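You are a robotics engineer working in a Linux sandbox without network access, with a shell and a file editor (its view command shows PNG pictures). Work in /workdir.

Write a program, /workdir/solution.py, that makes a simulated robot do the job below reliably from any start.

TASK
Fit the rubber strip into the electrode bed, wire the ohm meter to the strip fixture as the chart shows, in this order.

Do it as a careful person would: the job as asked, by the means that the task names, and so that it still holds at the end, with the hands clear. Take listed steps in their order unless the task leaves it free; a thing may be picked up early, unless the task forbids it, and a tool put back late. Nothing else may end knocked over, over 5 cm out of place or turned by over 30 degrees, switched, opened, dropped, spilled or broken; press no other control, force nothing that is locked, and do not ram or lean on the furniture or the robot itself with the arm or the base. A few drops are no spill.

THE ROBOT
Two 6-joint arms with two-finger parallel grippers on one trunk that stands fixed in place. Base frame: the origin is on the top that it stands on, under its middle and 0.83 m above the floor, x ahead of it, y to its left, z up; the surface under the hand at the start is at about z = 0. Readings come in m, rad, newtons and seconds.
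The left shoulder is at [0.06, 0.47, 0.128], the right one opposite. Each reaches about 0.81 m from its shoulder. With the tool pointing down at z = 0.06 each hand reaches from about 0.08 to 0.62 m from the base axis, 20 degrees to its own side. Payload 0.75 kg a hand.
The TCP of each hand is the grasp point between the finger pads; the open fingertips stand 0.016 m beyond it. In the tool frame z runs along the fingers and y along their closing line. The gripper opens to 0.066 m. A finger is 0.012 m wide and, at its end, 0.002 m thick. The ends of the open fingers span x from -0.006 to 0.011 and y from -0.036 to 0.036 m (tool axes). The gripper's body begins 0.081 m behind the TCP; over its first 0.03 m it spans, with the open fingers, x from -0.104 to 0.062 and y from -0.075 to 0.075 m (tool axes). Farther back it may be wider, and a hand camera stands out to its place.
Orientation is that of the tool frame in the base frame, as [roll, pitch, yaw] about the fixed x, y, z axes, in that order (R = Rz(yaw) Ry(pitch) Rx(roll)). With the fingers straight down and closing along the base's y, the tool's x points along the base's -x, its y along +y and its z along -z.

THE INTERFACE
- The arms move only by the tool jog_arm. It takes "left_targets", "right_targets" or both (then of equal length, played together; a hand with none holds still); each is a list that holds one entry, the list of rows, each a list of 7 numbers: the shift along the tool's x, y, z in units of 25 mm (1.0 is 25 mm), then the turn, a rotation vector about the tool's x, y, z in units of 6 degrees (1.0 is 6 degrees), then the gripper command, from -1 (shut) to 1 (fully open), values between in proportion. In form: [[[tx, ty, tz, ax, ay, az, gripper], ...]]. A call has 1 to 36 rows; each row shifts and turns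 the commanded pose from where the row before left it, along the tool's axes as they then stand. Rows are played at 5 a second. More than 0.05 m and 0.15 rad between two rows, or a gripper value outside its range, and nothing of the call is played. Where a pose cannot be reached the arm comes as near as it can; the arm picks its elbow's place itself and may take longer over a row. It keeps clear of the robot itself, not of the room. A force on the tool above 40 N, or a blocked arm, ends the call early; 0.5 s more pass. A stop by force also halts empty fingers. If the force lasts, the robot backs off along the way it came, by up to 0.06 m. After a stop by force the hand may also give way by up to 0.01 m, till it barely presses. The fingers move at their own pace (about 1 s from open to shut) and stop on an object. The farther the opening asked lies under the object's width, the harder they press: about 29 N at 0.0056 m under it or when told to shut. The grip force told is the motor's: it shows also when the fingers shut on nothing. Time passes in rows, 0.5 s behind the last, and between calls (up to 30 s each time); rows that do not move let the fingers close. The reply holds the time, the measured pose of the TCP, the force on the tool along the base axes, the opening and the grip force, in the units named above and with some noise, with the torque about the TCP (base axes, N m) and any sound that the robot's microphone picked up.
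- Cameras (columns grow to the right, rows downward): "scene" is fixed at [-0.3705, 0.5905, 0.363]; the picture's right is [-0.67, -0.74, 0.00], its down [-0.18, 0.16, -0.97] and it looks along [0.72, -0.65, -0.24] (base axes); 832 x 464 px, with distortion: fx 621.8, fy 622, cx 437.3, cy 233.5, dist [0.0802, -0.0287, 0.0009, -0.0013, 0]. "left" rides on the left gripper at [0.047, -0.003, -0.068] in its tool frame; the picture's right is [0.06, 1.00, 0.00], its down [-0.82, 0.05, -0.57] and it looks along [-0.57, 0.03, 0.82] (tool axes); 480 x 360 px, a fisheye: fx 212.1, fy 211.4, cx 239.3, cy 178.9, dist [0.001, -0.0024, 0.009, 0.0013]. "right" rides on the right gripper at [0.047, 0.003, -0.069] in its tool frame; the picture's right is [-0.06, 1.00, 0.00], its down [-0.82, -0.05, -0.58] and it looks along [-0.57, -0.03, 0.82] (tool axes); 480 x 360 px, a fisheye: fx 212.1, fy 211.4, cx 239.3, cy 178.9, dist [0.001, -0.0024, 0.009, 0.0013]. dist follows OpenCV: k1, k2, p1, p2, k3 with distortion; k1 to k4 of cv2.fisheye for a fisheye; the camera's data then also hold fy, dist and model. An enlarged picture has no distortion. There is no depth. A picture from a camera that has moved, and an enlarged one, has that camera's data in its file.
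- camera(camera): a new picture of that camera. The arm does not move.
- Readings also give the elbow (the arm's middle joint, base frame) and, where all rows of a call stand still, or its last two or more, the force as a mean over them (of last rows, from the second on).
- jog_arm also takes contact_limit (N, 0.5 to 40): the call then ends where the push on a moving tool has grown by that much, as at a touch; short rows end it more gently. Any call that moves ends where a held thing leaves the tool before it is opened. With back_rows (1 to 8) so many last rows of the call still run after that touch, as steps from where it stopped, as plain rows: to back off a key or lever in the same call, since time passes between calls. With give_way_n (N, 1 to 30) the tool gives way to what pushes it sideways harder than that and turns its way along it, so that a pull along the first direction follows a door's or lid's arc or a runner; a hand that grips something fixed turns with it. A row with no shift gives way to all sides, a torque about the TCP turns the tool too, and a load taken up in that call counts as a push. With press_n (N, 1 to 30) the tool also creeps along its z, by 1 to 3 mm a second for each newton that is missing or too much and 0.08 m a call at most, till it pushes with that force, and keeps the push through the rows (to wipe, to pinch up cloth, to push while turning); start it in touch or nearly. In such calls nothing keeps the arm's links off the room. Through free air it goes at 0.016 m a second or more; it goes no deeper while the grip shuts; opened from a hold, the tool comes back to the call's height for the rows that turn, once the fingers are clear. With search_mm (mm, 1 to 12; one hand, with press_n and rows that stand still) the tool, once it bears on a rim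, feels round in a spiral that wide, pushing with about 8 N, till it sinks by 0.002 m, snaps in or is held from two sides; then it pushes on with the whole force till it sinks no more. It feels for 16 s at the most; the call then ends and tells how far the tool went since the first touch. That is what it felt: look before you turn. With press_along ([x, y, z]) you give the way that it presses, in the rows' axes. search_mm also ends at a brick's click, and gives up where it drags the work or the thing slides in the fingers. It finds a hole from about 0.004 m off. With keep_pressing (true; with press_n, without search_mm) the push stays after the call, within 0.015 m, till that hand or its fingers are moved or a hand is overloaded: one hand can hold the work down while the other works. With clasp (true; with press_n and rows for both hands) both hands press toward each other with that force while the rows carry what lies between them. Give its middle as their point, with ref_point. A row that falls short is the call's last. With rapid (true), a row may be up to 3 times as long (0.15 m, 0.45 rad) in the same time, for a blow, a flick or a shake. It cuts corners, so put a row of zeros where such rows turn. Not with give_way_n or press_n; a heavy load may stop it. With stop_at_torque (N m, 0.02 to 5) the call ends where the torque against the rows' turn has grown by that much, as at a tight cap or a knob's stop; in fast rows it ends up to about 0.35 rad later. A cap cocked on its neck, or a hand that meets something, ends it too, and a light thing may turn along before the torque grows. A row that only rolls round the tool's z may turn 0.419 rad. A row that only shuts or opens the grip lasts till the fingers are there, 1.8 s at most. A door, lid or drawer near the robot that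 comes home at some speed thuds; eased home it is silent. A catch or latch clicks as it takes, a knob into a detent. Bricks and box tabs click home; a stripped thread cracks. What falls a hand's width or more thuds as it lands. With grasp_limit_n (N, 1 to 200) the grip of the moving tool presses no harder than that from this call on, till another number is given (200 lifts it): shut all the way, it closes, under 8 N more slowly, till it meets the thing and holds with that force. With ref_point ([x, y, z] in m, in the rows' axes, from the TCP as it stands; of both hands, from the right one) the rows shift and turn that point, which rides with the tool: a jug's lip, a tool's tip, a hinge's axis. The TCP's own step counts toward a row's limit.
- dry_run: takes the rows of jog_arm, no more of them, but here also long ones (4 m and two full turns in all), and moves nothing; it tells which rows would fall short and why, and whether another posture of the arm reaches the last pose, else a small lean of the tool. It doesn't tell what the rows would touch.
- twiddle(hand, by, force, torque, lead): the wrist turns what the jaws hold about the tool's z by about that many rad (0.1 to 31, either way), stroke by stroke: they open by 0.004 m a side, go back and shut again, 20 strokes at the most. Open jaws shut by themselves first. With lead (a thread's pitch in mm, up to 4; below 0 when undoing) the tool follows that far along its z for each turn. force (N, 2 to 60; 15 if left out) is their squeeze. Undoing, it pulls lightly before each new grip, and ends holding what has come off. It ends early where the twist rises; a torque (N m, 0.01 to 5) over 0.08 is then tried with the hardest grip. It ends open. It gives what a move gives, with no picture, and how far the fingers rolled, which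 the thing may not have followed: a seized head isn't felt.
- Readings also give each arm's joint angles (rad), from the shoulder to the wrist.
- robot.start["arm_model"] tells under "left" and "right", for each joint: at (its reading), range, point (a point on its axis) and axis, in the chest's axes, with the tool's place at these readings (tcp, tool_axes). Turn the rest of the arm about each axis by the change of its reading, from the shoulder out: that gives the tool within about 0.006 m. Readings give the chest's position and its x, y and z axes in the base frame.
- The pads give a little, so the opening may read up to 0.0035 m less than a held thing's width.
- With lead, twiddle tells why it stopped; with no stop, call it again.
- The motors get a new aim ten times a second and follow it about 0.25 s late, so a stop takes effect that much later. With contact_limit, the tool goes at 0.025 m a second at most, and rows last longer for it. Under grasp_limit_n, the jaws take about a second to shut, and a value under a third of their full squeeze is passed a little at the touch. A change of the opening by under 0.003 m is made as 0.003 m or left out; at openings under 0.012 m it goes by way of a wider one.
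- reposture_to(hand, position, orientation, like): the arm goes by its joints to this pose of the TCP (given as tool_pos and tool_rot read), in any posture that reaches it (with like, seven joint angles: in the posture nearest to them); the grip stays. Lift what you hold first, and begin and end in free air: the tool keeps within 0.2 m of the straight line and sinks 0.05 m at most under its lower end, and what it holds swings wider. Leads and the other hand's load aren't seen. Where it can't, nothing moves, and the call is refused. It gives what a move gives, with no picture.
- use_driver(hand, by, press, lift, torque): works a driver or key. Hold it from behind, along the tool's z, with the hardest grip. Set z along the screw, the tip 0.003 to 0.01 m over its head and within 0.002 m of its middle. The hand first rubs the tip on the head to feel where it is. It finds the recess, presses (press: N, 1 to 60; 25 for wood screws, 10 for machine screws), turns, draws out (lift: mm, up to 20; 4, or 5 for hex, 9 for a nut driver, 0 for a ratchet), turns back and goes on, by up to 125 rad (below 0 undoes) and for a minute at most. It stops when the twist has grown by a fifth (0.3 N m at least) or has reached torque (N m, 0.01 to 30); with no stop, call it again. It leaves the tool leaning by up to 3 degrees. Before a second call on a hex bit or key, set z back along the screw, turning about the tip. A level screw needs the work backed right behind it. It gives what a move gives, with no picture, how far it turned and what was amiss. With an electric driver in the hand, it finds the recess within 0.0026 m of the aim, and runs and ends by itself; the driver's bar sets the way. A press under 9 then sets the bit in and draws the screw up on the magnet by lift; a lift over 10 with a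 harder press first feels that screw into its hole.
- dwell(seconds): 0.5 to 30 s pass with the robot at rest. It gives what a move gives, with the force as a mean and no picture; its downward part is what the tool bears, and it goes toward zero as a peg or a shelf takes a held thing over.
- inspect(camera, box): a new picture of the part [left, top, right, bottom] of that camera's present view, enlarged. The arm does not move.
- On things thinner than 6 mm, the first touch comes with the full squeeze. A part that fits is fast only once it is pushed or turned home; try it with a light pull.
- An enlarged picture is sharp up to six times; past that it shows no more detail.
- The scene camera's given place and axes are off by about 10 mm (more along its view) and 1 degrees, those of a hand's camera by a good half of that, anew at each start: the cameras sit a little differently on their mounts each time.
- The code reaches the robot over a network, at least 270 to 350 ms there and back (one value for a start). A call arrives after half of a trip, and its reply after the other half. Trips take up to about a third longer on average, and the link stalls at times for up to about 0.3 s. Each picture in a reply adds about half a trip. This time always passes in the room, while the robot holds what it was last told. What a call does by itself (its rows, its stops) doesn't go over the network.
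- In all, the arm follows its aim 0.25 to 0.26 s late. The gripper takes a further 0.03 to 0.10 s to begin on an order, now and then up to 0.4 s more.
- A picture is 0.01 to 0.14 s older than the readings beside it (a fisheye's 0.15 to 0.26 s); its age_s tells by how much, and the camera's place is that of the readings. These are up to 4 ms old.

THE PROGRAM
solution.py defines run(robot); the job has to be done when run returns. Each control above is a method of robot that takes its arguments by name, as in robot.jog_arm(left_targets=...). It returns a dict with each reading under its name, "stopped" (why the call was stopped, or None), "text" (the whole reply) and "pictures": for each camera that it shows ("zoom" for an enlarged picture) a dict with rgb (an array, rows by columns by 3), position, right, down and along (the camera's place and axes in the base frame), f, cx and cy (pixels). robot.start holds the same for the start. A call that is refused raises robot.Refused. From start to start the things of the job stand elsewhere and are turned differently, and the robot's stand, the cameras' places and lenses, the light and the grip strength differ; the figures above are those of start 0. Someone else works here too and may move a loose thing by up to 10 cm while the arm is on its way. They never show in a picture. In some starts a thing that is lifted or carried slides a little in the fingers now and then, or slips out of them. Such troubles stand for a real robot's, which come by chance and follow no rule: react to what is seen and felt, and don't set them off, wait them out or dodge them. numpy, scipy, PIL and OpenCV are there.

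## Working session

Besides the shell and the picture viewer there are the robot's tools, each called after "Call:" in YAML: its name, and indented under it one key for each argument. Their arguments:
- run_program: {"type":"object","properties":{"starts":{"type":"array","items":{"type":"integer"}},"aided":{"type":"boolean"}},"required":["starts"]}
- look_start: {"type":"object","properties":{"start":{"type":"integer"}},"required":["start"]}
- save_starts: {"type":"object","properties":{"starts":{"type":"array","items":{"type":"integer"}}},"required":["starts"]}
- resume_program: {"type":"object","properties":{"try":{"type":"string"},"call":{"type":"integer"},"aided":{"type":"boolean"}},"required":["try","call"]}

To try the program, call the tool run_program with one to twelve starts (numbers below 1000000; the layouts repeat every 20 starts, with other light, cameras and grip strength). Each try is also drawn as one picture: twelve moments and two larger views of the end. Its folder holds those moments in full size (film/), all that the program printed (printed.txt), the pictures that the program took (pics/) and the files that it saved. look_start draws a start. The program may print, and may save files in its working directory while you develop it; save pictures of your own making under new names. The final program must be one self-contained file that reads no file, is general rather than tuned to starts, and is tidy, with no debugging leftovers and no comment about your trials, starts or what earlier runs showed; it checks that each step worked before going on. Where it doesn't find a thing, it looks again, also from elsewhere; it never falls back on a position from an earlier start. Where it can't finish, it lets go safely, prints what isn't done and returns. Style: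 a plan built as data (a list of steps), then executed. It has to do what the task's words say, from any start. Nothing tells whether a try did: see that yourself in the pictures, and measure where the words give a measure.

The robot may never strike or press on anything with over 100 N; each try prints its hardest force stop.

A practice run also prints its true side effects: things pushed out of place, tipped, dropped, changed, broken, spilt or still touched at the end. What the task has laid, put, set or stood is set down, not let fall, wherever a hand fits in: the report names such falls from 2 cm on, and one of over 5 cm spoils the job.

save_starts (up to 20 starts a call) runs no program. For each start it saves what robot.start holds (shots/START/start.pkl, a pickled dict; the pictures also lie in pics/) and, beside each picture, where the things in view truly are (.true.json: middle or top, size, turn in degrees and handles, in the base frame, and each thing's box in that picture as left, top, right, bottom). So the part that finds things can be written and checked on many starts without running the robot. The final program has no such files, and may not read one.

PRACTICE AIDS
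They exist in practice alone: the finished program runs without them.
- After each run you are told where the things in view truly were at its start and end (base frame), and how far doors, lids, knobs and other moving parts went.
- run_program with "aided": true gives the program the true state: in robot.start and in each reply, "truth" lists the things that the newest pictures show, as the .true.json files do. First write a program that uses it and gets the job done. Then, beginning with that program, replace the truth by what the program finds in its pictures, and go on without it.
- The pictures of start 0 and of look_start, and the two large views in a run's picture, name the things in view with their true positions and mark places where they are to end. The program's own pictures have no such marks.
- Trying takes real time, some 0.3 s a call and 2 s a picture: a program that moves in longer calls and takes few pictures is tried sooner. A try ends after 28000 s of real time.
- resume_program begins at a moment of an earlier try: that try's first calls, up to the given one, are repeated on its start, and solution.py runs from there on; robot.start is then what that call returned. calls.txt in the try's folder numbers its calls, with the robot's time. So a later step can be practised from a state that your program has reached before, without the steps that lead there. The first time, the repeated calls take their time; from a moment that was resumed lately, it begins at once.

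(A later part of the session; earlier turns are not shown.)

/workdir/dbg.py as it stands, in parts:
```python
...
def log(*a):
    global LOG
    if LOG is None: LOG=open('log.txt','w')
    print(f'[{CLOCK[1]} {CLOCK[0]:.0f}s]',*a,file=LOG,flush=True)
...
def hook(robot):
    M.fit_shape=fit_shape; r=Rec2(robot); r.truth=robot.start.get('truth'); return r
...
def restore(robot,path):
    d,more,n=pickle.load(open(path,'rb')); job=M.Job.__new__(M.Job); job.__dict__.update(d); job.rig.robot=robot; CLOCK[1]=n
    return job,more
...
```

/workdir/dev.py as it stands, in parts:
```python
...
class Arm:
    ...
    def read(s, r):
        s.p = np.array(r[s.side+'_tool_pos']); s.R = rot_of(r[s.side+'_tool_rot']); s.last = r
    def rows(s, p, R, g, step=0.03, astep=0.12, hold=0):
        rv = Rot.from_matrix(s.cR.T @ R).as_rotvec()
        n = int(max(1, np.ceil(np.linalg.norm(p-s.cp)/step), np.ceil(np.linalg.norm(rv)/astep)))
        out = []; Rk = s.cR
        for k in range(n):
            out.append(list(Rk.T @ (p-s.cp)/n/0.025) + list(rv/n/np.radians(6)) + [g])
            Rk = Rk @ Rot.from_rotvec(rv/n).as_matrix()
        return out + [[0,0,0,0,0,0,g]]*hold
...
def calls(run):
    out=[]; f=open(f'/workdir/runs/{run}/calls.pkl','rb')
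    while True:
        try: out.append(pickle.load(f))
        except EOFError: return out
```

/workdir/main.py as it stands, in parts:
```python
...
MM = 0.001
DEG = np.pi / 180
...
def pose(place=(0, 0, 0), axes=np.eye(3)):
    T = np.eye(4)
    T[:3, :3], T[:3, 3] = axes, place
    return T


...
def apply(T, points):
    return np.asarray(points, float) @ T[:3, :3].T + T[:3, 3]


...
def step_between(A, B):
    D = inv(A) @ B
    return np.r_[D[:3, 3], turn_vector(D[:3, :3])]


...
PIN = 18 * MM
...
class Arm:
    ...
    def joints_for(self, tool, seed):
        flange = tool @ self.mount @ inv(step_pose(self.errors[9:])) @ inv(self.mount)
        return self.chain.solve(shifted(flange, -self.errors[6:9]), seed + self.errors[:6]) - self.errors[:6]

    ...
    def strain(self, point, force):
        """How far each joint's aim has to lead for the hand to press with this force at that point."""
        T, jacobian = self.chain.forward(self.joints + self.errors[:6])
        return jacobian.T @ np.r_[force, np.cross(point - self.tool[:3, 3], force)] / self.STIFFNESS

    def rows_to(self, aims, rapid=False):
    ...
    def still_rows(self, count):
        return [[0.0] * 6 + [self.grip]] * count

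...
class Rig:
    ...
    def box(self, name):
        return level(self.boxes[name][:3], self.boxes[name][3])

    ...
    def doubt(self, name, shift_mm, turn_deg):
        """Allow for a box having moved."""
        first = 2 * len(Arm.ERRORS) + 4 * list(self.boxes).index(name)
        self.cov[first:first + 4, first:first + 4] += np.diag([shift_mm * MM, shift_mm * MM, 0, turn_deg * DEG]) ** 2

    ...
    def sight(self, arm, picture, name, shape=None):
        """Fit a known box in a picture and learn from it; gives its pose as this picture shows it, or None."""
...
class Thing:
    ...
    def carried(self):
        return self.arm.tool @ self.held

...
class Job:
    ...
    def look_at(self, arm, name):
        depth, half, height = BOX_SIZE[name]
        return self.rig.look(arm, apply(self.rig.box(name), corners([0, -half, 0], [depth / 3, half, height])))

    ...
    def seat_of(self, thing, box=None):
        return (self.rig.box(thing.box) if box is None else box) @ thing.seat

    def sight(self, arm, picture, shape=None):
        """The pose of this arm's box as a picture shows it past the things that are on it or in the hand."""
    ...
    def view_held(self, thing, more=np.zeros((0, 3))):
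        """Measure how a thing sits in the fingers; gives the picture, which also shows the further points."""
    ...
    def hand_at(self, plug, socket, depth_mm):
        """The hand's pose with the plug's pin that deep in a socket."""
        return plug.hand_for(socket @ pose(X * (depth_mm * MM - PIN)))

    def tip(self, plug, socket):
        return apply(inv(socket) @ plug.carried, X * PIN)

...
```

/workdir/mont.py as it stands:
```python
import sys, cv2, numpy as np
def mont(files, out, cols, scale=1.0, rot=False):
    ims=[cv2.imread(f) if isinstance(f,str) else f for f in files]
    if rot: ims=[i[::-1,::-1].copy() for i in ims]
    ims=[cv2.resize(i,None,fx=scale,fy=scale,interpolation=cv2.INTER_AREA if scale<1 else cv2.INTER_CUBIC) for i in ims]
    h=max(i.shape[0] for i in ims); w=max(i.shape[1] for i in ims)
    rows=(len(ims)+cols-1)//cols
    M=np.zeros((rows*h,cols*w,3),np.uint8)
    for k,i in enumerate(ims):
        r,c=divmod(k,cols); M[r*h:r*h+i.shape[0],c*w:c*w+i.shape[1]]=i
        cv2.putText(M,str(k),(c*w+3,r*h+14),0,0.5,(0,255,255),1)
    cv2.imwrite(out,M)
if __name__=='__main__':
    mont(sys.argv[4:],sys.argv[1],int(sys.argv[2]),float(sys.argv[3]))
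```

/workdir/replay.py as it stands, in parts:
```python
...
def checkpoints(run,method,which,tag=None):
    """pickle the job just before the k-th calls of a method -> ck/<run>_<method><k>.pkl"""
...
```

```bash
cd /workdir && cat > t_drive.py <<'E'
import sys,glob,re
for d in sorted(glob.glob(f'runs/{sys.argv[1]}*')):
    L=open(d+'/log.txt').read().split('\n'); out=[]
    i=0
    while i<len(L):
        if '> drive' in L[i]:
            h=L[i]; j=i+1; rows=[]
            while j<len(L) and ('  F ' in L[j][:22] or ' ! ' in L[j][:20]):
                if '  F ' in L[j][:22]: rows.append(L[j])
                j+=1
            m=re.match(r'\[(\d+) .*> drive (\w+) plug for (.*?) +(-?[\d.]+) ',h)
            def p(r):
                t=r.split('] ',1)[1].split(); return float(t[1]),float(t[4])
            if rows:
                F,x=p(rows[-1]); out.append('%s:%s/%s%s %.0f>%.0f F%.0f%s'%(m[1],m[2][:2],m[3].replace(' ','')[0]+m[3][-1] if len(m[3])>1 else m[3],'',float(m[4]),x,F,'*' if 'snap' in rows[-1] else ' NO'))
            i=j
        else: i+=1
    print(d[5:],' | '.join(out[:int(sys.argv[2]) if len(sys.argv)>2 else 99]))
E
python3 t_drive.py 023 16
```

```text
023_start100 66:re/F+ -3>18 F15 NO | 76:re/A -1>19 F15* | 88:re/F+ 14>17 F12 NO | 96:re/F+ 16>16 F9* | 126:ye/S+ -3>18 F18 NO | 139:ye/B -1>19 F18* | 152:ye/S+ 14>19 F16 NO | 163:ye/S+ 14>21 F20 NO | 176:ye/S+ 14>20 F18 NO | 188:ye/S+ 14>18 F20 NO | 214:ye/S+ 13>20 F21 NO | 228:ye/S+ 14>18 F16 NO | 239:ye/S+ 14>18 F20 NO | 252:ye/S+ 14>19 F22 NO | 278:ye/S+ 14>17 F21 NO | 316:gr/GD -2>14 F22 NO
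023_start101 67:re/F+ -2>19 F15* | 76:re/A -2>20 F18 NO | 90:re/A 15>18 F15 NO | 115:re/A 16>17 F9 NO | 147:ye/S+ -4>19 F14* | 155:ye/B -2>34 F20* | 190:gr/GD -3>20 F21* | 203:gr/E -0>20 F14 NO | 214:gr/E 15>22 F15 NO | 224:gr/E 15>19 F16 NO | 235:gr/E 15>18 F16 NO | 246:gr/E 14>18 F12 NO | 268:gr/E 14>17 F14 NO | 277:gr/E 15>20 F15 NO | 287:gr/E 14>20 F16 NO | 298:gr/E 14>19 F18 NO
023_start103 64:re/F+ -3>17 F14* | 74:re/A -2>17 F16 NO | 86:re/A 15>20 F14* | 117:ye/S+ -3>17 F14* | 126:ye/B -2>20 F20 NO | 140:ye/B 15>23 F21* | 176:gr/GD -2>19 F15* | 187:gr/E -2>20 F12 NO | 196:gr/E 15>21 F15 NO
023_start104 65:re/F+ -2>20 F16 NO | 76:re/A -2>19 F16* | 112:ye/S+ -3>17 F21 NO | 127:ye/B -1>19 F16* | 140:ye/S+ 16>30 F20 NO | 165:ye/S+ -3>17 F15 NO | 202:gr/GD -3>17 F16 NO | 214:gr/E -1>21 F16 NO | 253:bl/S- -1>19 F16* | 263:bl/C -1>19 F15* | 298:bl/F- -3>18 F16 NO | 310:bl/D -0>18 F16* | 323:bl/F- 16>19 F15 NO | 333:bl/F- 16>18 F14 NO
023_start106 66:re/F+ -2>20 F16* | 76:re/A -2>19 F16 NO | 88:re/A 15>18 F12 NO | 109:re/A -3>18 F16 NO | 122:re/A 16>20 F12* | 155:ye/S+ -2>18 F18* | 167:ye/B -2>18 F16 NO | 264:gr/GD -1>18 F21* | 279:gr/E -2>22 F15 NO | 291:gr/E 16>21 F14 NO | 300:gr/E 16>20 F14 NO | 309:gr/E 16>19 F15 NO | 319:gr/E 15>18 F12 NO | 431:gr/E 14>17 F16 NO | 442:gr/E 15>19 F14 NO | 451:gr/E 16>18 F16 NO
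023_start107 
023_start108 68:re/F+ -4>17 F16 NO | 79:re/A -1>2 F9 NO | 87:re/F+ 14>27 F20 NO | 100:re/F+ 14>20 F16 NO
023_start109 66:re/F+ -2>17 F20 NO | 79:re/A -1>18 F15* | 91:re/F+ 12>22 F15 NO
023_start114 70:re/F+ -3>18 F16* | 81:re/A -2>20 F20* | 118:ye/S+ -2>18 F18* | 130:ye/B -1>19 F20* | 167:gr/GD -3>19 F15* | 177:gr/E -1>26 F16 NO | 215:bl/S- -3>19 F16* | 226:bl/C -2>20 F16* | 263:bl/F- -3>19 F16* | 274:bl/D -2>17 F16 NO | 286:bl/D 15>19 F14*
023_start119 67:re/F+ -2>20 F16* | 81:re/A -2>23 F16* | 138:ye/S+ -3>18 F16* | 150:ye/B -2>20 F16*
```

```bash
cd /workdir && sh() { awk -v a=$2 -v b=$3 '{n=substr($1,2)+0} n>=a && n<=b' runs/$1/log.txt | grep -v "  fit " | cut -c1-140 | sed 's/^\[\([0-9]*\) [0-9]*s\]/\1/'; }; sh 023_start100 124 164; echo; sh 023_start101 203 224
```

```text
125 > enter yellow plug for SENSE + yellow plug for B
126   run_up left [-0.52  0.23 -0.63] F [-2.4  3.5  0.7] right [-0.27 -0.56 -0.56] F [-2.9 -5.7  0.7]
126 > drive yellow plug for SENSE +  -3.0   0.2  -0.6   0.1   0.0  -0.1 J3 2.11 roll 0
127   F  0.0 goal  3.0   1.5   0.6  -0.2   0.0   0.0  -0.3 [-3.8  2.8  0.6]  
128   F  3.0 goal  4.4   4.6  -0.5  -0.3  -0.1   0.2  -0.1 [-6.3  3.  -1.2]  
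129   F  3.0 goal  7.5   5.9  -0.5  -0.3  -0.1   0.1   0.3 [-6.5  4.3 -0.2]  
130   F  6.0 goal  8.7   6.8  -0.4  -0.4   0.2   0.1  -0.4 [-9.7  2.4 -1.2]  
131   F  9.0 goal  9.6   8.6  -0.6  -0.1   0.1   0.1  -0.4 [-7.6 -1.2 -4.7]  
132   F  9.0 goal 11.5  10.8  -0.5   0.3  -0.0  -0.4  -0.1 [-6.4 -1.4 -3.7]  
133   F  9.0 goal 13.0  12.1  -0.4  -0.1  -0.3   0.1   0.3 [-9.6  1.2 -1.7]  
134   F 12.0 goal 13.0  13.0  -0.1   0.0  -0.1  -0.0   0.1 [-10.9  -1.4  -4.8]  
135   F 13.5 goal 13.3  13.1  -0.1   0.0  -0.0  -0.0  -0.0 [-15.8   0.7  -4.2]  
136   F 15.0 goal 13.4  13.3  -0.2   0.0   0.1  -0.0  -0.1 [-14.3  -1.7  -3.3]  
137   F 16.5 goal 13.6  13.4  -0.3  -0.0   0.0   0.1  -0.3 [-16.7   0.9  -3.9]  
138   F 18.0 goal 13.7  17.8   3.8   0.2   0.2   0.0   0.1 [-10.6  -0.1  -9. ]  
139 > drive yellow plug for B  -1.2   1.2  -0.2   0.1  -0.2   0.2 J3 1.45 roll 0
140   F  0.0 goal  3.0   2.9   0.3  -0.2   0.1  -0.1  -0.3 [-3.1 -7.3 -0.4]  
141   F  3.0 goal  6.9   6.0   0.1   0.3   0.0   0.1   0.2 [-6.2 -7.3 -0.1]  
142   F  3.0 goal 10.0   7.3   0.3   0.3   0.0   0.3  -0.2 [-9.5 -9.1  1.5]  
143   F  6.0 goal 11.3  12.1   0.3   0.3  -0.2   0.1   0.3 [-8.8 -6.3 -0.1]  
144   F  9.0 goal 13.0  13.0  -0.0   0.4   0.1   0.0  -0.3 [-10.6  -2.4   1.8]  
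145   F 12.0 goal 13.3  13.9  -0.1   0.2   0.2  -0.0  -0.3 [-12.4  -1.7   3.1]  
146   F 13.5 goal 14.2  14.4  -0.1   0.3   0.1  -0.0   0.1 [-15.3  -2.9   1.6]  
147   F 15.0 goal 14.7  14.7  -0.3   0.5   0.1  -0.0   0.1 [-15.7  -1.2   2.2]  
148   F 16.5 goal 15.0  14.8  -0.3   0.6   0.1  -0.0   0.1 [-20.8  -5.7   0.6]  
149   F 18.0 goal 15.1  18.6  -0.1   0.5   0.1  -0.2   0.0 [-18.7   0.    1.2] snap 
152 > drive yellow plug for SENSE +  13.8   0.0   0.0   0.0   0.0   0.0 J3 2.06 roll 0
153   F  0.0 goal 14.1  13.6  -0.2  -0.0   0.1   0.1  -0.4 [-3.5  2.4  1.8]  
154   F  3.0 goal 13.9  13.6  -0.3  -0.0   0.1   0.1  -0.5 [-6.9  2.8  2.4]  
155   F  6.0 goal 13.9  13.6  -0.5  -0.0   0.1   0.1  -0.5 [-6.7  0.7  0.3]  
156   F  9.0 goal 13.9  13.5  -0.6  -0.2   0.1   0.1  -0.4 [-10.8   1.4   2.4]  
157   F 12.0 goal 13.8  14.1  -0.1   0.0   0.1  -0.1  -0.0 [-13.8   1.3  -1. ]  
158   F 13.5 goal 14.4  14.1  -0.2  -0.1   0.1   0.0  -0.1 [-15.7   1.4  -1. ]  
159   F 15.0 goal 14.4  14.1  -0.4  -0.1   0.0   0.1  -0.1 [-16.7   1.5  -0.6]  
160   F 16.5 goal 14.4  19.4   5.1   0.2   0.6  -0.4  -0.0 [-12.6   1.7  -5.9]  
163 > drive yellow plug for SENSE +  13.7   0.0   0.0   0.0   0.0   0.0 J3 2.06 roll 0
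164   F  0.0 goal 14.0  13.7  -0.3  -0.0   0.1   0.0  -0.5 [-2.4  3.  -0.4]  

203 > drive green plug for E  -0.1   2.0   0.3   0.2   0.0  -0.1 J3 2.12 roll 0
204   F  0.0 goal  3.0   2.6   0.1   0.3  -0.1   0.1   0.3 [-1.9 -2.1 -0.4]  
205   F  3.0 goal  6.7   3.1   0.2   0.1  -0.0   0.2   0.6 [-4.9 -0.4 -2. ]  
206   F  6.0 goal  7.1   5.4   0.1  -0.1   0.0   0.0   0.0 [-6.3 -1.6 -4.1]  
207   F  6.0 goal  9.5  10.1   0.5   0.2   0.1  -0.1  -0.2 [-5.7 -0.1 -2.5]  
208   F  6.0 goal 13.0  12.9   0.3  -0.2  -0.0  -0.0  -0.1 [-8.8 -3.4 -0.8]  
209   F  9.0 goal 13.2  14.2   0.3  -0.4   0.1  -0.0  -0.2 [-9.   0.4  0.7]  
210   F 12.0 goal 14.5  14.6   0.6  -0.5   0.0   0.2   0.3 [-14.2  -2.4  -2.8]  
211   F 13.5 goal 14.9  20.5  -3.3  -0.3  -0.0  -0.0  -0.3 [-11.4   0.3  -3.4]  
214 > drive green plug for E  14.9  -0.0   0.0   0.0   0.0   0.0 J3 2.09 roll 0
215   F  0.0 goal 15.2  14.8   0.2  -0.2  -0.1   0.3   0.5 [-4.6 -5.8  2. ]  
216   F  3.0 goal 15.1  14.9   0.2  -0.2  -0.1   0.3   0.5 [-6.4 -4.2  4. ]  
217   F  6.0 goal 15.2  15.0   0.2  -0.3  -0.0   0.2   0.1 [-8.4 -3.9  2.3]  
218   F  9.0 goal 15.3  15.1   0.2  -0.3  -0.1  -0.0  -0.1 [-11.8  -1.4   1.7]  
219   F 12.0 goal 15.4  15.1   0.1  -0.3  -0.0  -0.0  -0.2 [-13.8   0.1   2.7]  
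220   F 13.5 goal 15.4  15.2   0.1  -0.4  -0.0  -0.0  -0.1 [-15.2  -0.9   0.2]  
221   F 15.0 goal 15.5  22.4  -4.7  -0.1  -0.4  -0.4   0.4 [-10.4  -0.6  -2.4]  
224 > drive green plug for E  14.7  -0.0   0.0   0.0   0.0   0.0 J3 2.10 roll 0
```

```bash
cd /workdir && cat > x_snap.py <<'E'
import sys
from dev import calls
for run in sys.argv[1:]:
    c=calls(run); print(run,[(i,r['heard'][:12]) for i,(n,k,r) in enumerate(c) if r.get('heard')][:24])
c=calls(sys.argv[1]); print([ (i,r['heard']) for i,(n,k,r) in enumerate(c) if r.get('heard')][:2])
E
python3 x_snap.py 023_start104 023_start114 023_start101 023_start100 023_start106; cat > x_ck.py <<'E'
import sys
from replay import *
checkpoints(sys.argv[1],sys.argv[2],[int(x) for x in sys.argv[3:]])
E
rm ck/018* ck/rev*; (python3 x_ck.py 023_start101 drive 1 7; python3 x_ck.py 023_start108 drive 0;python3 x_ck.py 023_start109 drive 0) & (python3 x_ck.py 023_start100 drive 0 4; python3 x_ck.py 023_start106 drive 1; python3 x_ck.py 023_start103 drive 7); wait
```

```text
023_start104 [(76, 'snap'), (85, 'snap'), (137, 'snap'), (176, 'snap'), (262, 'snap'), (272, 'snap'), (320, 'snap')]
023_start114 [(80, 'snap'), (92, 'snap'), (129, 'snap'), (141, 'snap'), (176, 'snap'), (225, 'snap'), (236, 'snap'), (273, 'snap'), (292, 'snap')]
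023_start101 [(75, 'snap'), (154, 'snap'), (166, 'snap'), (202, 'snap')]
023_start100 [(85, 'snap'), (100, 'snap'), (149, 'snap'), (586, 'snap')]
023_start106 [(75, 'snap'), (127, 'snap'), (166, 'snap'), (278, 'snap')]
[(76, 'snap'), (85, 'snap')]
ck/023_start100_drive0.pkl call 66 ['red plug for FORCE +', array([[ 1.  ,  0.01,  0.  ,  0.35],
       [-0.01,  1.  , -0.  ,  0.22],
       [-0.  ,  0.  ,  1.  ,  0.03],
       [ 0.  ,  0.  ,  0.  ,  1.  ]])]
ck/023_start101_drive1.pkl call 76 ['red plug for A', array([[ 1.  ,  0.01,  0.  ,  0.3 ],
       [-0.01,  1.  , -0.  , -0.05],
       [-0.  ,  0.  ,  1.  ,  0.03],
       [ 0.  ,  0.  ,  0.  ,  1.  ]])]
ck/023_start100_drive4.pkl call 126 ['yellow plug for SENSE +', array([[ 1.  ,  0.05,  0.  ,  0.36],
       [-0.05,  1.  ,  0.  ,  0.19],
       [-0.  , -0.  ,  1.  ,  0.03],
       [ 0.  ,  0.  ,  0.  ,  1.  ]])]
Starting over: not right home: red plug for A
ck/023_start101_drive7.pkl call 203 ['green plug for E', array([[ 1.  ,  0.04,  0.  ,  0.31],
       [-0.04,  1.  , -0.  , -0.19],
       [-0.  ,  0.  ,  1.  ,  0.03],
       [ 0.  ,  0.  ,  0.  ,  1.  ]])]
ck/023_start106_drive1.pkl call 76 ['red plug for A', array([[ 1.  ,  0.02,  0.  ,  0.35],
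       [-0.02,  1.  , -0.  , -0.11],
       [-0.  ,  0.  ,  1.  ,  0.03],
       [ 0.  ,  0.  ,  0.  ,  1.  ]])]
ck/023_start108_drive0.pkl call 68 ['red plug for FORCE +', array([[ 1.  , -0.  ,  0.  ,  0.36],
       [ 0.  ,  1.  , -0.  ,  0.22],
       [-0.  ,  0.  ,  1.  ,  0.03],
       [ 0.  ,  0.  ,  0.  ,  1.  ]])]
ck/023_start109_drive0.pkl call 66 ['red plug for FORCE +', array([[ 1.  ,  0.01,  0.  ,  0.36],
       [-0.01,  1.  , -0.  ,  0.22],
       [-0.  ,  0.  ,  1.  ,  0.03],
       [ 0.  ,  0.  ,  0.  ,  1.  ]])]
ck/023_start103_drive7.pkl call 187 ['green plug for E', array([[ 1.  ,  0.  ,  0.  ,  0.32],
       [-0.  ,  1.  ,  0.  , -0.08],
       [-0.  , -0.  ,  1.  ,  0.03],
       [ 0.  ,  0.  ,  0.  ,  1.  ]])]
```

```bash
cd /workdir && for r in 100 101 103 104 106 114 119; do echo == $r; grep "home?" runs/023_start$r/log.txt | python3 -c "
import sys,re,collections
d=collections.OrderedDict()
for l in sys.stdin:
    m=re.match(r'\[(\d+) .*home\? (.*) fast (\w+) -> (\w+) +(\S+)',l); d.setdefault(m[2],[]).append(m[5]+('' if m[4]=='True' else '!'))
for k,v in d.items(): print('  ',k.replace(' plug for',''),' '.join(v[:14]))
"; done
```

```text
== 100
   strip -0.0 -0.0 -0.0 0.0
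   red FORCE + -1.3 -1.2 -1.3 -1.4 -1.4
   red A 0.6 0.2 0.3
   yellow SENSE + -4.7! -4.1! -1.6 -1.9
   yellow B 0.8 0.7
   green GUARD -2.4!
   green E -4.0!
== 101
   strip 0.0 -0.0 -0.0 -0.0 0.0 0.0 0.0 0.0 -0.0 0.0
   red FORCE + 0.2 -0.0 -0.1
   red A -2.3! -1.4 -1.2 -1.4 -1.5 -1.4 -1.4 -1.5 -1.5
   yellow SENSE + 0.3 0.1
   yellow B 0.3 -0.2 -0.3 -0.3 -0.2 -0.3 -0.3
   green GUARD 0.4
   green E -4.1! -4.1! -4.3! -5.2! -4.9! -1.1
== 103
   strip 0.0 0.0 0.0 -0.0
   red FORCE + -1.0 -1.4 -1.4
   red A 0.7 0.8 0.5
   yellow SENSE + -1.2 -1.5
   yellow B 1.2 0.6
   green GUARD 0.2
   green E -2.1
== 104
   strip -0.0 0.0 0.0 -0.0 0.0 0.0
   red FORCE + -1.1 1.4 -1.2 -1.1 -1.4 -1.4 -1.5 -1.4
   red A 0.7 0.4 0.3 0.3 0.4
   yellow SENSE + -1.1 -1.4 -1.4 -1.8 -1.8 -1.8 -1.8
   yellow B 0.6 0.4 0.5 0.7
   green GUARD -1.3 -1.4 -1.8 -1.9 -1.8 -1.8
   green E -1.4 -1.5 -1.6
   blue SENSE - 0.4 -0.3 -0.3 -0.3 -0.3
   blue C 0.7 0.5
   black FORCE - -2.7! -2.8! -2.8! -2.7!
   black D 0.6
== 106
   strip -0.0 0.0 0.0 0.0! 0.0 0.0 -0.0!
   red FORCE + 0.0 -0.3 -0.2
   red A 0.8 0.4 0.3 0.3 0.3 0.3
   yellow SENSE + -0.2 -0.2
   yellow B -1.3 -1.6 -1.7 -1.6 -1.7
   green GUARD 0.1
   green E -3.6! -3.8! -4.1! -3.9!
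== 114
   strip 0.0 -0.0 -0.0 -0.0 0.0 -0.0
   red FORCE + 0.2 -0.4 -0.5 -0.5 -0.7
   red A 0.6 0.3 0.2 0.1 0.1
   yellow SENSE + 0.3 -0.1 -0.1 -0.3
   yellow B 0.6 0.5 0.4 0.4
   green GUARD 0.4 0.4 -0.1
   green E -1.2 -1.3 -1.4
   blue SENSE - 0.4 -0.2
   blue C 0.6 0.4
   black FORCE - -0.2
   black D 0.5
== 119
   strip 0.0 -0.0 -0.0
   red FORCE + 0.0 -0.5
   red A 0.7 0.5
   yellow SENSE + -0.4
   yellow B 0.8
```

```bash
cd /workdir
cat > exp.py <<'E'
import sys; sys.path.insert(0,'/workdir')
from dbg import *
import dbg
from main import *
def setup(robot,ck):
    robot=hook(robot); job,more=restore(robot,f'/workdir/ck/{ck}.pkl'); return robot,job,more['args']
F6=lambda v:' '.join('%5.1f'%x for x in np.r_[v[:3]*1000,v[3:]/DEG])
def enc(job,plug,socket): return F6(step_between(socket,plug.carried@pose(X*PIN)))
class Push:
    def __init__(s,job,plug,socket):
        s.job,s.plug,s.socket,s.arm,s.rig=job,plug,socket,plug.arm,job.rig
        s.rate=(s.at(14)-s.at(4))/10; s.k=s.rate**2@s.arm.STIFFNESS*1000; s.lead=s.arm.slack+np.sign(s.rate)*s.arm.LAG; s.snap=False
        s.inward=-np.sign(plug.seat[1,3])*job.rig.box(plug.box)[:3,1]
        log('push',plug.name,'k %.1f'%s.k,enc(job,plug,socket))
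    def at(s,d): return s.arm.joints_for(s.job.hand_at(s.plug,s.socket,d),s.arm.joints)
    @property
    def depth(s): return s.job.tip(s.plug,s.socket)[0]/MM
    def play(s,rows,tag=''):
        aims=[s.at(d)+s.lead+s.arm.strain(apply(s.socket,X*.006),s.socket[:3,0]*f[0]+s.inward*f[1]-Z*f[2]) for d,f in [(d,np.r_[f,0,0][:3]) for d,f in rows]]
        r=s.rig.play({s.arm:s.arm.rows_to(aims,rapid=True)},may_stop=True,rapid=True)
        s.snap|='snap' in str(r.get('heard'))
        log('  ',tag,enc(s.job,s.plug,s.socket),s.arm.force,r.get('heard') or '',(r['stopped'] or '')[:60])
    def feel(s,until,top=9):
        force=0; depth=s.depth; goal=3; stroke=np.clip(8/s.k,2,5)
        while depth<until and force<=top:
            s.play([(depth,force),(goal,force),(goal,force)],'F%.0f g%.1f'%(force,goal))
            before,depth=depth,s.depth
            s.lead=s.lead+.7*(s.at(depth)-s.arm.joints)
            force=force+3 if depth-before<(goal-before)/2 or depth>12 else max(force,3)
            goal=min(depth+stroke,max(until+.5,depth+.3))
    def gauge(s):
        job,plug=s.job,s.plug; old=job.rig.box(plug.box)
        r=s.rig.play({s.arm:s.arm.rows_to([s.arm.joints+s.arm.slack])+s.arm.still_rows(1)},may_stop=True); s.snap|='snap' in str(r.get('heard'))
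        s.rig.doubt(plug.box,4,2); box=job.sight(plug.arm,job.look_at(plug.arm,plug.box)); job.view_held(plug)
        log('RESULT',plug.name,'snap',s.snap,'tip',job.tip(plug,job.seat_of(plug,box))*1000,'box moved',F6(step_between(old,box)))
def jab(p,over=15,force=14,start=3.5):
    p.feel(start); p.play([(18+over,force),(18,force),(18,force),(18,4)],f'jab {over} {force}')
def lean(p,down=.4,inward=.2):
    p.feel(12)
    for f in (12,14,16,18,20,22):
        d=p.depth; p.play([(d+.3,[f,f*inward,f*down])]*3,f'lean {f}')
        if p.snap or p.depth>19: break
def trial(robot,ck,tactic,**k):
    robot,job,(plug,socket)=setup(robot,ck)
    log(ck,tactic.__name__,k); p=Push(job,plug,socket); tactic(p,**k); p.gauge()
def next_of(variants):
    for k,v in enumerate(variants):
        try: os.mkdir(f'/workdir/lock/{k}'); return v
        except FileExistsError: pass
E
rm -rf lock; mkdir lock; cat > solution.py <<'E'
import sys; sys.path.insert(0,'/workdir')
from exp import *
def run(robot):
    t,k=next_of([(jab,dict(over=15)),(lean,dict(down=.4))])
    trial(robot,'023_start101_drive7',t,**k)
E
touch quiet
```

```text
(no output)
```

Call:
resume_program:
  try: "023_start101"
  call: 203
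  aided: true

```text
start 101: the program ran to its end; ended at 353 s after 8 calls; force stops 0; side effects: fw green lead a is still touched; fw green lead b is still touched; picture: runs/024_start101/film.png
truly, at the start (base frame, m): rubber strip middle [0.321, -0.347, 0.019], turned -102.0 degrees; electrode bed top [0.337, -0.11, 0.067], turned -90.0 degrees; blue lead middle [0.114, 0.076, 0.011]; blue plug middle [0.133, 0.315, 0.014], turned -5.0 degrees; blue plug middle [0.095, -0.162, 0.014], turned -5.0 degrees; red lead middle [0.146, 0.074, 0.011]; red plug middle [0.165, 0.312, 0.014], turned -5.0 degrees; red plug middle [0.127, -0.164, 0.014], turned -5.0 degrees; green lead middle [0.178, 0.071, 0.011]; green plug middle [0.197, 0.31, 0.014], turned -5.0 degrees; green plug middle [0.159, -0.167, 0.014], turned -5.0 degrees; black lead middle [0.21, 0.069, 0.011]; black plug middle [0.229, 0.307, 0.014], turned -5.0 degrees; black plug middle [0.191, -0.17, 0.014], turned -5.0 degrees; yellow lead middle [0.242, 0.066, 0.011]; yellow plug middle [0.261, 0.304, 0.014], turned -5.0 degrees
truly, at the end (base frame, m): rubber strip middle [0.358, -0.121, 0.07], turned -91.0 degrees; electrode bed top [0.359, -0.121, 0.067], turned -91.0 degrees; blue lead middle [0.109, 0.078, 0.011]; blue plug middle [0.141, 0.314, 0.014], turned -6.0 degrees; blue plug middle [0.098, -0.159, 0.014], turned 1.0 degrees; red lead middle [0.193, 0.03, 0.019]; red plug middle [0.291, 0.174, 0.032], turned -90.0 degrees; red plug middle [0.312, -0.057, 0.032], turned 89.0 degrees; green lead middle [0.197, -0.039, 0.021]; green plug middle [0.291, 0.11, 0.032], turned -90.0 degrees; green plug middle [0.312, -0.184, 0.032], turned 88.0 degrees;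 black lead middle [0.214, 0.068, 0.011]; black plug middle [0.237, 0.306, 0.014], turned -6.0 degrees; black plug middle [0.194, -0.17, 0.014], turned -5.0 degrees; yellow lead middle [0.249, 0.032, 0.016]; yellow plug middle [0.291, 0.142, 0.032], turned -90.0 degrees
```

Call:
resume_program:
  try: "023_start101"
  call: 203
  aided: true

```text
start 101: the program ran to its end; ended at 359 s after 12 calls; force stops 0; side effects: fw green lead a is still touched; fw green lead b is still touched; picture: runs/025_start101/film.png
truly, at the start (base frame, m): rubber strip middle [0.321, -0.347, 0.019], turned -102.0 degrees; electrode bed top [0.337, -0.11, 0.067], turned -90.0 degrees; blue lead middle [0.114, 0.076, 0.011]; blue plug middle [0.133, 0.315, 0.014], turned -5.0 degrees; blue plug middle [0.095, -0.162, 0.014], turned -5.0 degrees; red lead middle [0.146, 0.074, 0.011]; red plug middle [0.165, 0.312, 0.014], turned -5.0 degrees; red plug middle [0.127, -0.164, 0.014], turned -5.0 degrees; green lead middle [0.178, 0.071, 0.011]; green plug middle [0.197, 0.31, 0.014], turned -5.0 degrees; green plug middle [0.159, -0.167, 0.014], turned -5.0 degrees; black lead middle [0.21, 0.069, 0.011]; black plug middle [0.229, 0.307, 0.014], turned -5.0 degrees; black plug middle [0.191, -0.17, 0.014], turned -5.0 degrees; yellow lead middle [0.242, 0.066, 0.011]; yellow plug middle [0.261, 0.304, 0.014], turned -5.0 degrees
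truly, at the end (base frame, m): rubber strip middle [0.357, -0.12, 0.07], turned -92.0 degrees; electrode bed top [0.357, -0.121, 0.067], turned -92.0 degrees; blue lead middle [0.109, 0.078, 0.011]; blue plug middle [0.141, 0.314, 0.014], turned -6.0 degrees; blue plug middle [0.098, -0.159, 0.014], turned 1.0 degrees; red lead middle [0.193, 0.03, 0.019]; red plug middle [0.291, 0.174, 0.032], turned -90.0 degrees; red plug middle [0.311, -0.056, 0.032], turned 88.0 degrees; green lead middle [0.194, -0.038, 0.021]; green plug middle [0.291, 0.11, 0.033], turned -91.0 degrees; green plug middle [0.309, -0.183, 0.032], turned 88.0 degrees; black lead middle [0.214, 0.068, 0.011]; black plug middle [0.237, 0.306, 0.014], turned -6.0 degrees; black plug middle [0.194, -0.17, 0.014], turned -5.0 degrees; yellow lead middle [0.249, 0.033, 0.017]; yellow plug middle [0.291, 0.142, 0.032], turned -90.0 degrees
```

```bash
cd /workdir && cat > last.sh <<'E'
#!/bin/bash
cd /workdir; for d in $(ls -d runs/*/ | tail -${1:-1}); do echo == $d; cut -c1-150 ${d}log.txt | sed 's/^\[\([0-9]*\) [0-9]*s\]/\1/'; done
E
./last.sh 2
```

```text
== runs/024_start101/
203 023_start101_drive7 jab {'over': 15}
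203 push green plug for E k 2.0  -0.1   2.0   0.3   0.2   0.0  -0.1
204    F0 g3.0   2.8   0.1   0.3  -0.1   0.1   0.3 [-1.8 -2.1  0.4]  
205    F3 g4.0   3.0   0.2   0.3  -0.0   0.1   0.2 [-4.2 -0.8 -2. ]  
206    F6 g4.0   3.2   0.2   0.1   0.0   0.1   0.1 [-6.2 -1.1 -2.3]  
207    F9 g4.0   7.1  -0.3   0.4   0.6  -0.1  -0.4 [-6.8  1.3 -3.3]  
208    jab 15 14  22.0  -0.3  -0.5  -0.2   0.1  -0.0 [-4.8 -1.6 -0.3] snap 
211 RESULT green plug for E snap True tip [19.14  0.05 -0.15] box moved   1.7  -0.5   0.0   0.0   0.0   0.7
== runs/025_start101/
203 023_start101_drive7 lean {'down': 0.4}
203 push green plug for E k 2.0  -0.1   2.0   0.3   0.2   0.0  -0.1
204    F0 g3.0   2.8   0.1   0.3  -0.1   0.1   0.3 [-1.8 -2.1  0.4]  
205    F3 g6.9   4.3   0.2   0.2  -0.0   0.1   0.4 [-5.  -0.5 -2.6]  
206    F6 g8.4   6.6   0.5  -0.0  -0.0   0.1   0.5 [-7.2 -1.3 -4.1]  
207    F6 g10.6  10.5   0.4  -0.1   0.1  -0.0  -0.1 [-5.1  1.4 -2.9]  
208    F6 g12.5  12.3   0.6  -0.2   0.1  -0.1  -0.0 [-6.8 -0.1 -2.2]  
209    lean 12  13.7   0.4  -0.4  -0.0   0.1   0.5 [-11.1  -0.8   3. ]  
210    lean 14  14.5   0.5  -0.5  -0.0   0.1  -0.0 [-14.8  -3.5   3. ]  
211    lean 16  15.0   0.6  -0.6  -0.0   0.1  -0.1 [-15.6  -2.2   4.7]  
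212    lean 18  18.5   0.5  -0.5   0.2  -0.1   0.2 [-11.5   1.1  -1.7] snap 
215 RESULT green plug for E snap True tip [18.53  0.36 -0.18] box moved   0.2   0.2  -0.2  -0.1   0.0  -0.2
```

```bash
cd /workdir && ls runs | tail -4 && cat solution.py && cat > sh.sh <<'E'
#!/bin/bash
# sh.sh RUN FROM TO [grep -v pattern]
cd /workdir; awk -v a=$2 -v b=$3 '{n=substr($1,2)+0} n>=a && n<=b' runs/$1/log.txt | grep -v -E "${4:-  fit }" | cut -c1-${W:-140} | sed 's/^\[\([0-9]*\) [0-9]*s\]/\1/'
E
chmod +x sh.sh; for r in 103 106 108 109 119; do echo == $r; grep -B5 -m2 "meter isn't" runs/023_start$r/log.txt | cut -c1-130; done
```

```text
023_start114
023_start119
024_start101
025_start101
import sys; sys.path.insert(0,'/workdir')
from exp import *
def run(robot):
    t,k=next_of([(jab,dict(over=15)),(lean,dict(down=.4))])
    trial(robot,'023_start101_drive7',t,**k)
== 103
[223 358s]   fit 94 Plug share 0.91 n 49 d [ 0.35 -0.61 -0.03] [-0.07  0.44 -0.91] sd [0.66 0.1  0.32] [1.09 1.23 0.25]
[224 358s]   fit 95 Plug share 1.00 n 51 d [ 0.55 -0.26  0.67] [-0.05  0.24  0.34] sd [0.43 0.08 0.22] [0.79 0.76 0.18]
[224 358s] > aim_plugs blue plug for SENSE - blue plug for C
[226 364s]   fit 96 box_shape share 0.35 n 7 d [ 0.23  0.55 -0.3 ] [ 0.05 -0.02  0.03] sd [0.72 0.71 0.47] [0.25 0.27 0.35]
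[226 364s]   fit 97 box_shape share 0.42 n 16 d [ 6.29  6.08 -0.06] [-0.03  0.01  4.24] sd [1.23 0.54 0.43] [0.27 0.27 0.93]
[226 364s] PRINT Starting over: the meter isn't where it was
--
[244 406s]   fit 105 Plug share 1.00 n 54 d [ 0.09 -6.86  0.81] [-0.12 -1.46 -0.61] sd [0.47 0.09 0.24] [0.8  0.92 0.22]
[245 406s]   fit 106 Plug share 0.96 n 46 d [ 0.32 -1.72  0.59] [-0.22  0.95 -0.16] sd [0.5  0.08 0.25] [0.77 0.8  0.17]
[245 406s] > aim_plugs blue plug for SENSE - blue plug for C
[247 412s]   fit 107 box_shape share 0.83 n 20 d [ 0.81  0.7  -0.09] [ 0.04  0.01 -0.08] sd [0.73 0.31 0.43] [0.25 0.26 0.35]
[247 412s]   fit 108 box_shape share 1.00 n 24 d [ 2.03  0.95 -0.7 ] [ 0.1  -0.03  0.23] sd [0.86 0.31 0.44] [0.25 0.27 0.57]
[247 412s] PRINT Starting over: the meter isn't where it was
== 106
[193 332s]   fit 76 Plug share 1.00 n 54 d [ 0.38 -0.99  0.9 ] [-0.28  0.15 -0.2 ] sd [0.5  0.11 0.26] [0.94 1.13 0.27]
[194 332s]   fit 77 Plug share 1.00 n 54 d [ 0.61 -2.9   0.73] [-0.21 -0.07  1.3 ] sd [0.4  0.07 0.2 ] [0.74 0.7  0.16]
[194 332s] > aim_plugs green plug for GUARD green plug for E
[196 338s]   fit 78 box_shape share 0.81 n 21 d [0.21 0.87 0.01] [-0.06 -0.02  0.19] sd [0.68 0.3  0.44] [0.26 0.27 0.34]
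[196 338s]   fit 79 box_shape share 0.82 n 18 d [-0.8   0.78  0.46] [0.03 0.01 1.27] sd [1.21 0.33 0.53] [0.26 0.27 0.84]
[196 338s] PRINT Starting over: the meter isn't where it was
--
[213 379s]   fit 87 Plug share 1.00 n 54 d [ 0.79 -1.09  0.65] [-0.22 -0.48 -0.46] sd [0.49 0.1  0.26] [0.94 1.13 0.26]
[214 379s]   fit 88 Plug share 1.00 n 53 d [ 0.36 -3.82  0.45] [ 0.01  1.97 -0.15] sd [0.41 0.07 0.2 ] [0.74 0.69 0.16]
[214 379s] > aim_plugs green plug for GUARD green plug for E
[216 385s]   fit 89 box_shape share 0.81 n 17 d [0.02 1.31 0.26] [-0.04 -0.    0.23] sd [0.81 0.31 0.47] [0.25 0.27 0.42]
[216 385s]   fit 90 box_shape share 0.79 n 15 d [-0.44  1.32  0.35] [0.01 0.   0.75] sd [1.6  0.37 0.59] [0.26 0.27 1.01]
[216 385s] PRINT Starting over: the meter isn't where it was
== 108
[112 189s] PRINT Starting over: the red lead doesn't find its socket
[113 191s] > advance_lead red plug for FORCE + red plug for A
[113 191s] > aim_plugs red plug for FORCE + red plug for A
[115 193s]   fit 46 box_shape share 0.10 n 13 d [-0.81  0.8  -0.03] [ 0.03 -0.1   0.28] sd [0.73 0.5  0.48] [0.26 0.26 0.37]
[115 193s]   fit 47 box_shape share 0.40 n 69 d [-20.3   -6.28   0.8 ] [-0.17 -0.    1.52] sd [0.73 0.51 0.39] [0.22 0.26 0.45]
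[115 193s] PRINT Starting over: the meter isn't where it was
== 109
[105 178s] PRINT Starting over: the red lead doesn't find its socket
[106 180s] > advance_lead red plug for FORCE + red plug for A
[107 185s] > aim_plugs red plug for FORCE +
[109 187s]   fit 44 box_shape share 0.24 n 17 d [-0.78  1.91  0.09] [-0.   -0.06  0.3 ] sd [0.69 0.56 0.45] [0.26 0.26 0.38]
[109 187s]   fit 45 box_shape share 0.39 n 48 d [-22.77 -10.68   0.6 ] [-0.07  0.03  4.7 ] sd [0.66 0.57 0.41] [0.24 0.27 0.57]
[109 187s] PRINT Starting over: the meter isn't where it was
--
[119 214s]   run_up right [-0.87 -1.2   1.06] F [0.8 1.7 1.8]
[120 216s] > release red plug for A
[123 221s] > review left right
[125 224s]   fit 52 box_shape share 0.22 n 59 d [ 0.54  2.43 -0.67] [-0.01  0.   -1.31] sd [0.33 0.32 0.38] [0.25 0.25 0.27]
[125 224s]   fit 53 box_shape share 0.36 n 100 d [ 9.09 -3.57  2.21] [-0.34  0.17 -1.48] sd [0.34 0.18 0.3 ] [0.25 0.25 0.3 ]
[125 224s] PRINT Starting over: the meter isn't where it was
== 119
[108 196s]   fit 47 Plug share 0.88 n 45 d [ 0.73 -3.03  1.08] [0.65 1.68 0.33] sd [0.51 0.08 0.27] [0.75 0.97 0.17]
[108 196s]   fit 48 Plug share 0.90 n 46 d [ 0.76 -3.04  1.07] [0.7  1.59 0.3 ] sd [0.54 0.08 0.28] [0.78 1.02 0.17]
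[108 196s] > aim_plugs yellow plug for SENSE + yellow plug for B
[110 202s]   fit 49 box_shape share 0.88 n 22 d [0.65 0.69 0.4 ] [-0.1   0.    0.22] sd [0.67 0.39 0.46] [0.26 0.27 0.32]
[110 202s]   fit 50 box_shape share 0.88 n 21 d [0.37 0.65 0.52] [-0.06 -0.01  0.71] sd [1.27 0.45 0.62] [0.26 0.27 0.75]
[110 202s] PRINT Starting over: the meter isn't where it was
--
[176 326s]   fit 78 Plug share 0.75 n 41 d [-0.14 -1.26  0.89] [-1.73  1.14 -1.5 ] sd [0.39 0.08 0.2 ] [0.85 0.83 0.18]
[177 326s]   fit 79 Plug share 1.00 n 54 d [ 0.85 -3.57  1.28] [-0.1   0.63  0.82] sd [0.48 0.08 0.26] [0.76 1.06 0.17]
[177 326s] > aim_plugs green plug for GUARD green plug for E
[179 331s]   fit 80 box_shape share 0.89 n 24 d [0.31 0.77 0.08] [-0.01 -0.   -0.04] sd [0.66 0.27 0.4 ] [0.27 0.27 0.33]
[179 331s]   fit 81 box_shape share 0.89 n 24 d [ 0.72  0.87 -0.11] [ 0.01 -0.01 -0.04] sd [0.82 0.28 0.45] [0.26 0.27 0.6 ]
[179 331s] PRINT Starting over: the meter isn't where it was
```

```bash
cd /workdir && python3 mont.py v/a.png 3 0.8 runs/023_start103/fits/096_* runs/023_start103/fits/107_* runs/023_start106/fits/078_* runs/023_start119/fits/049_* runs/023_start108/fits/046_* runs/023_start109/fits/052_*
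```

```text
(no output)
```

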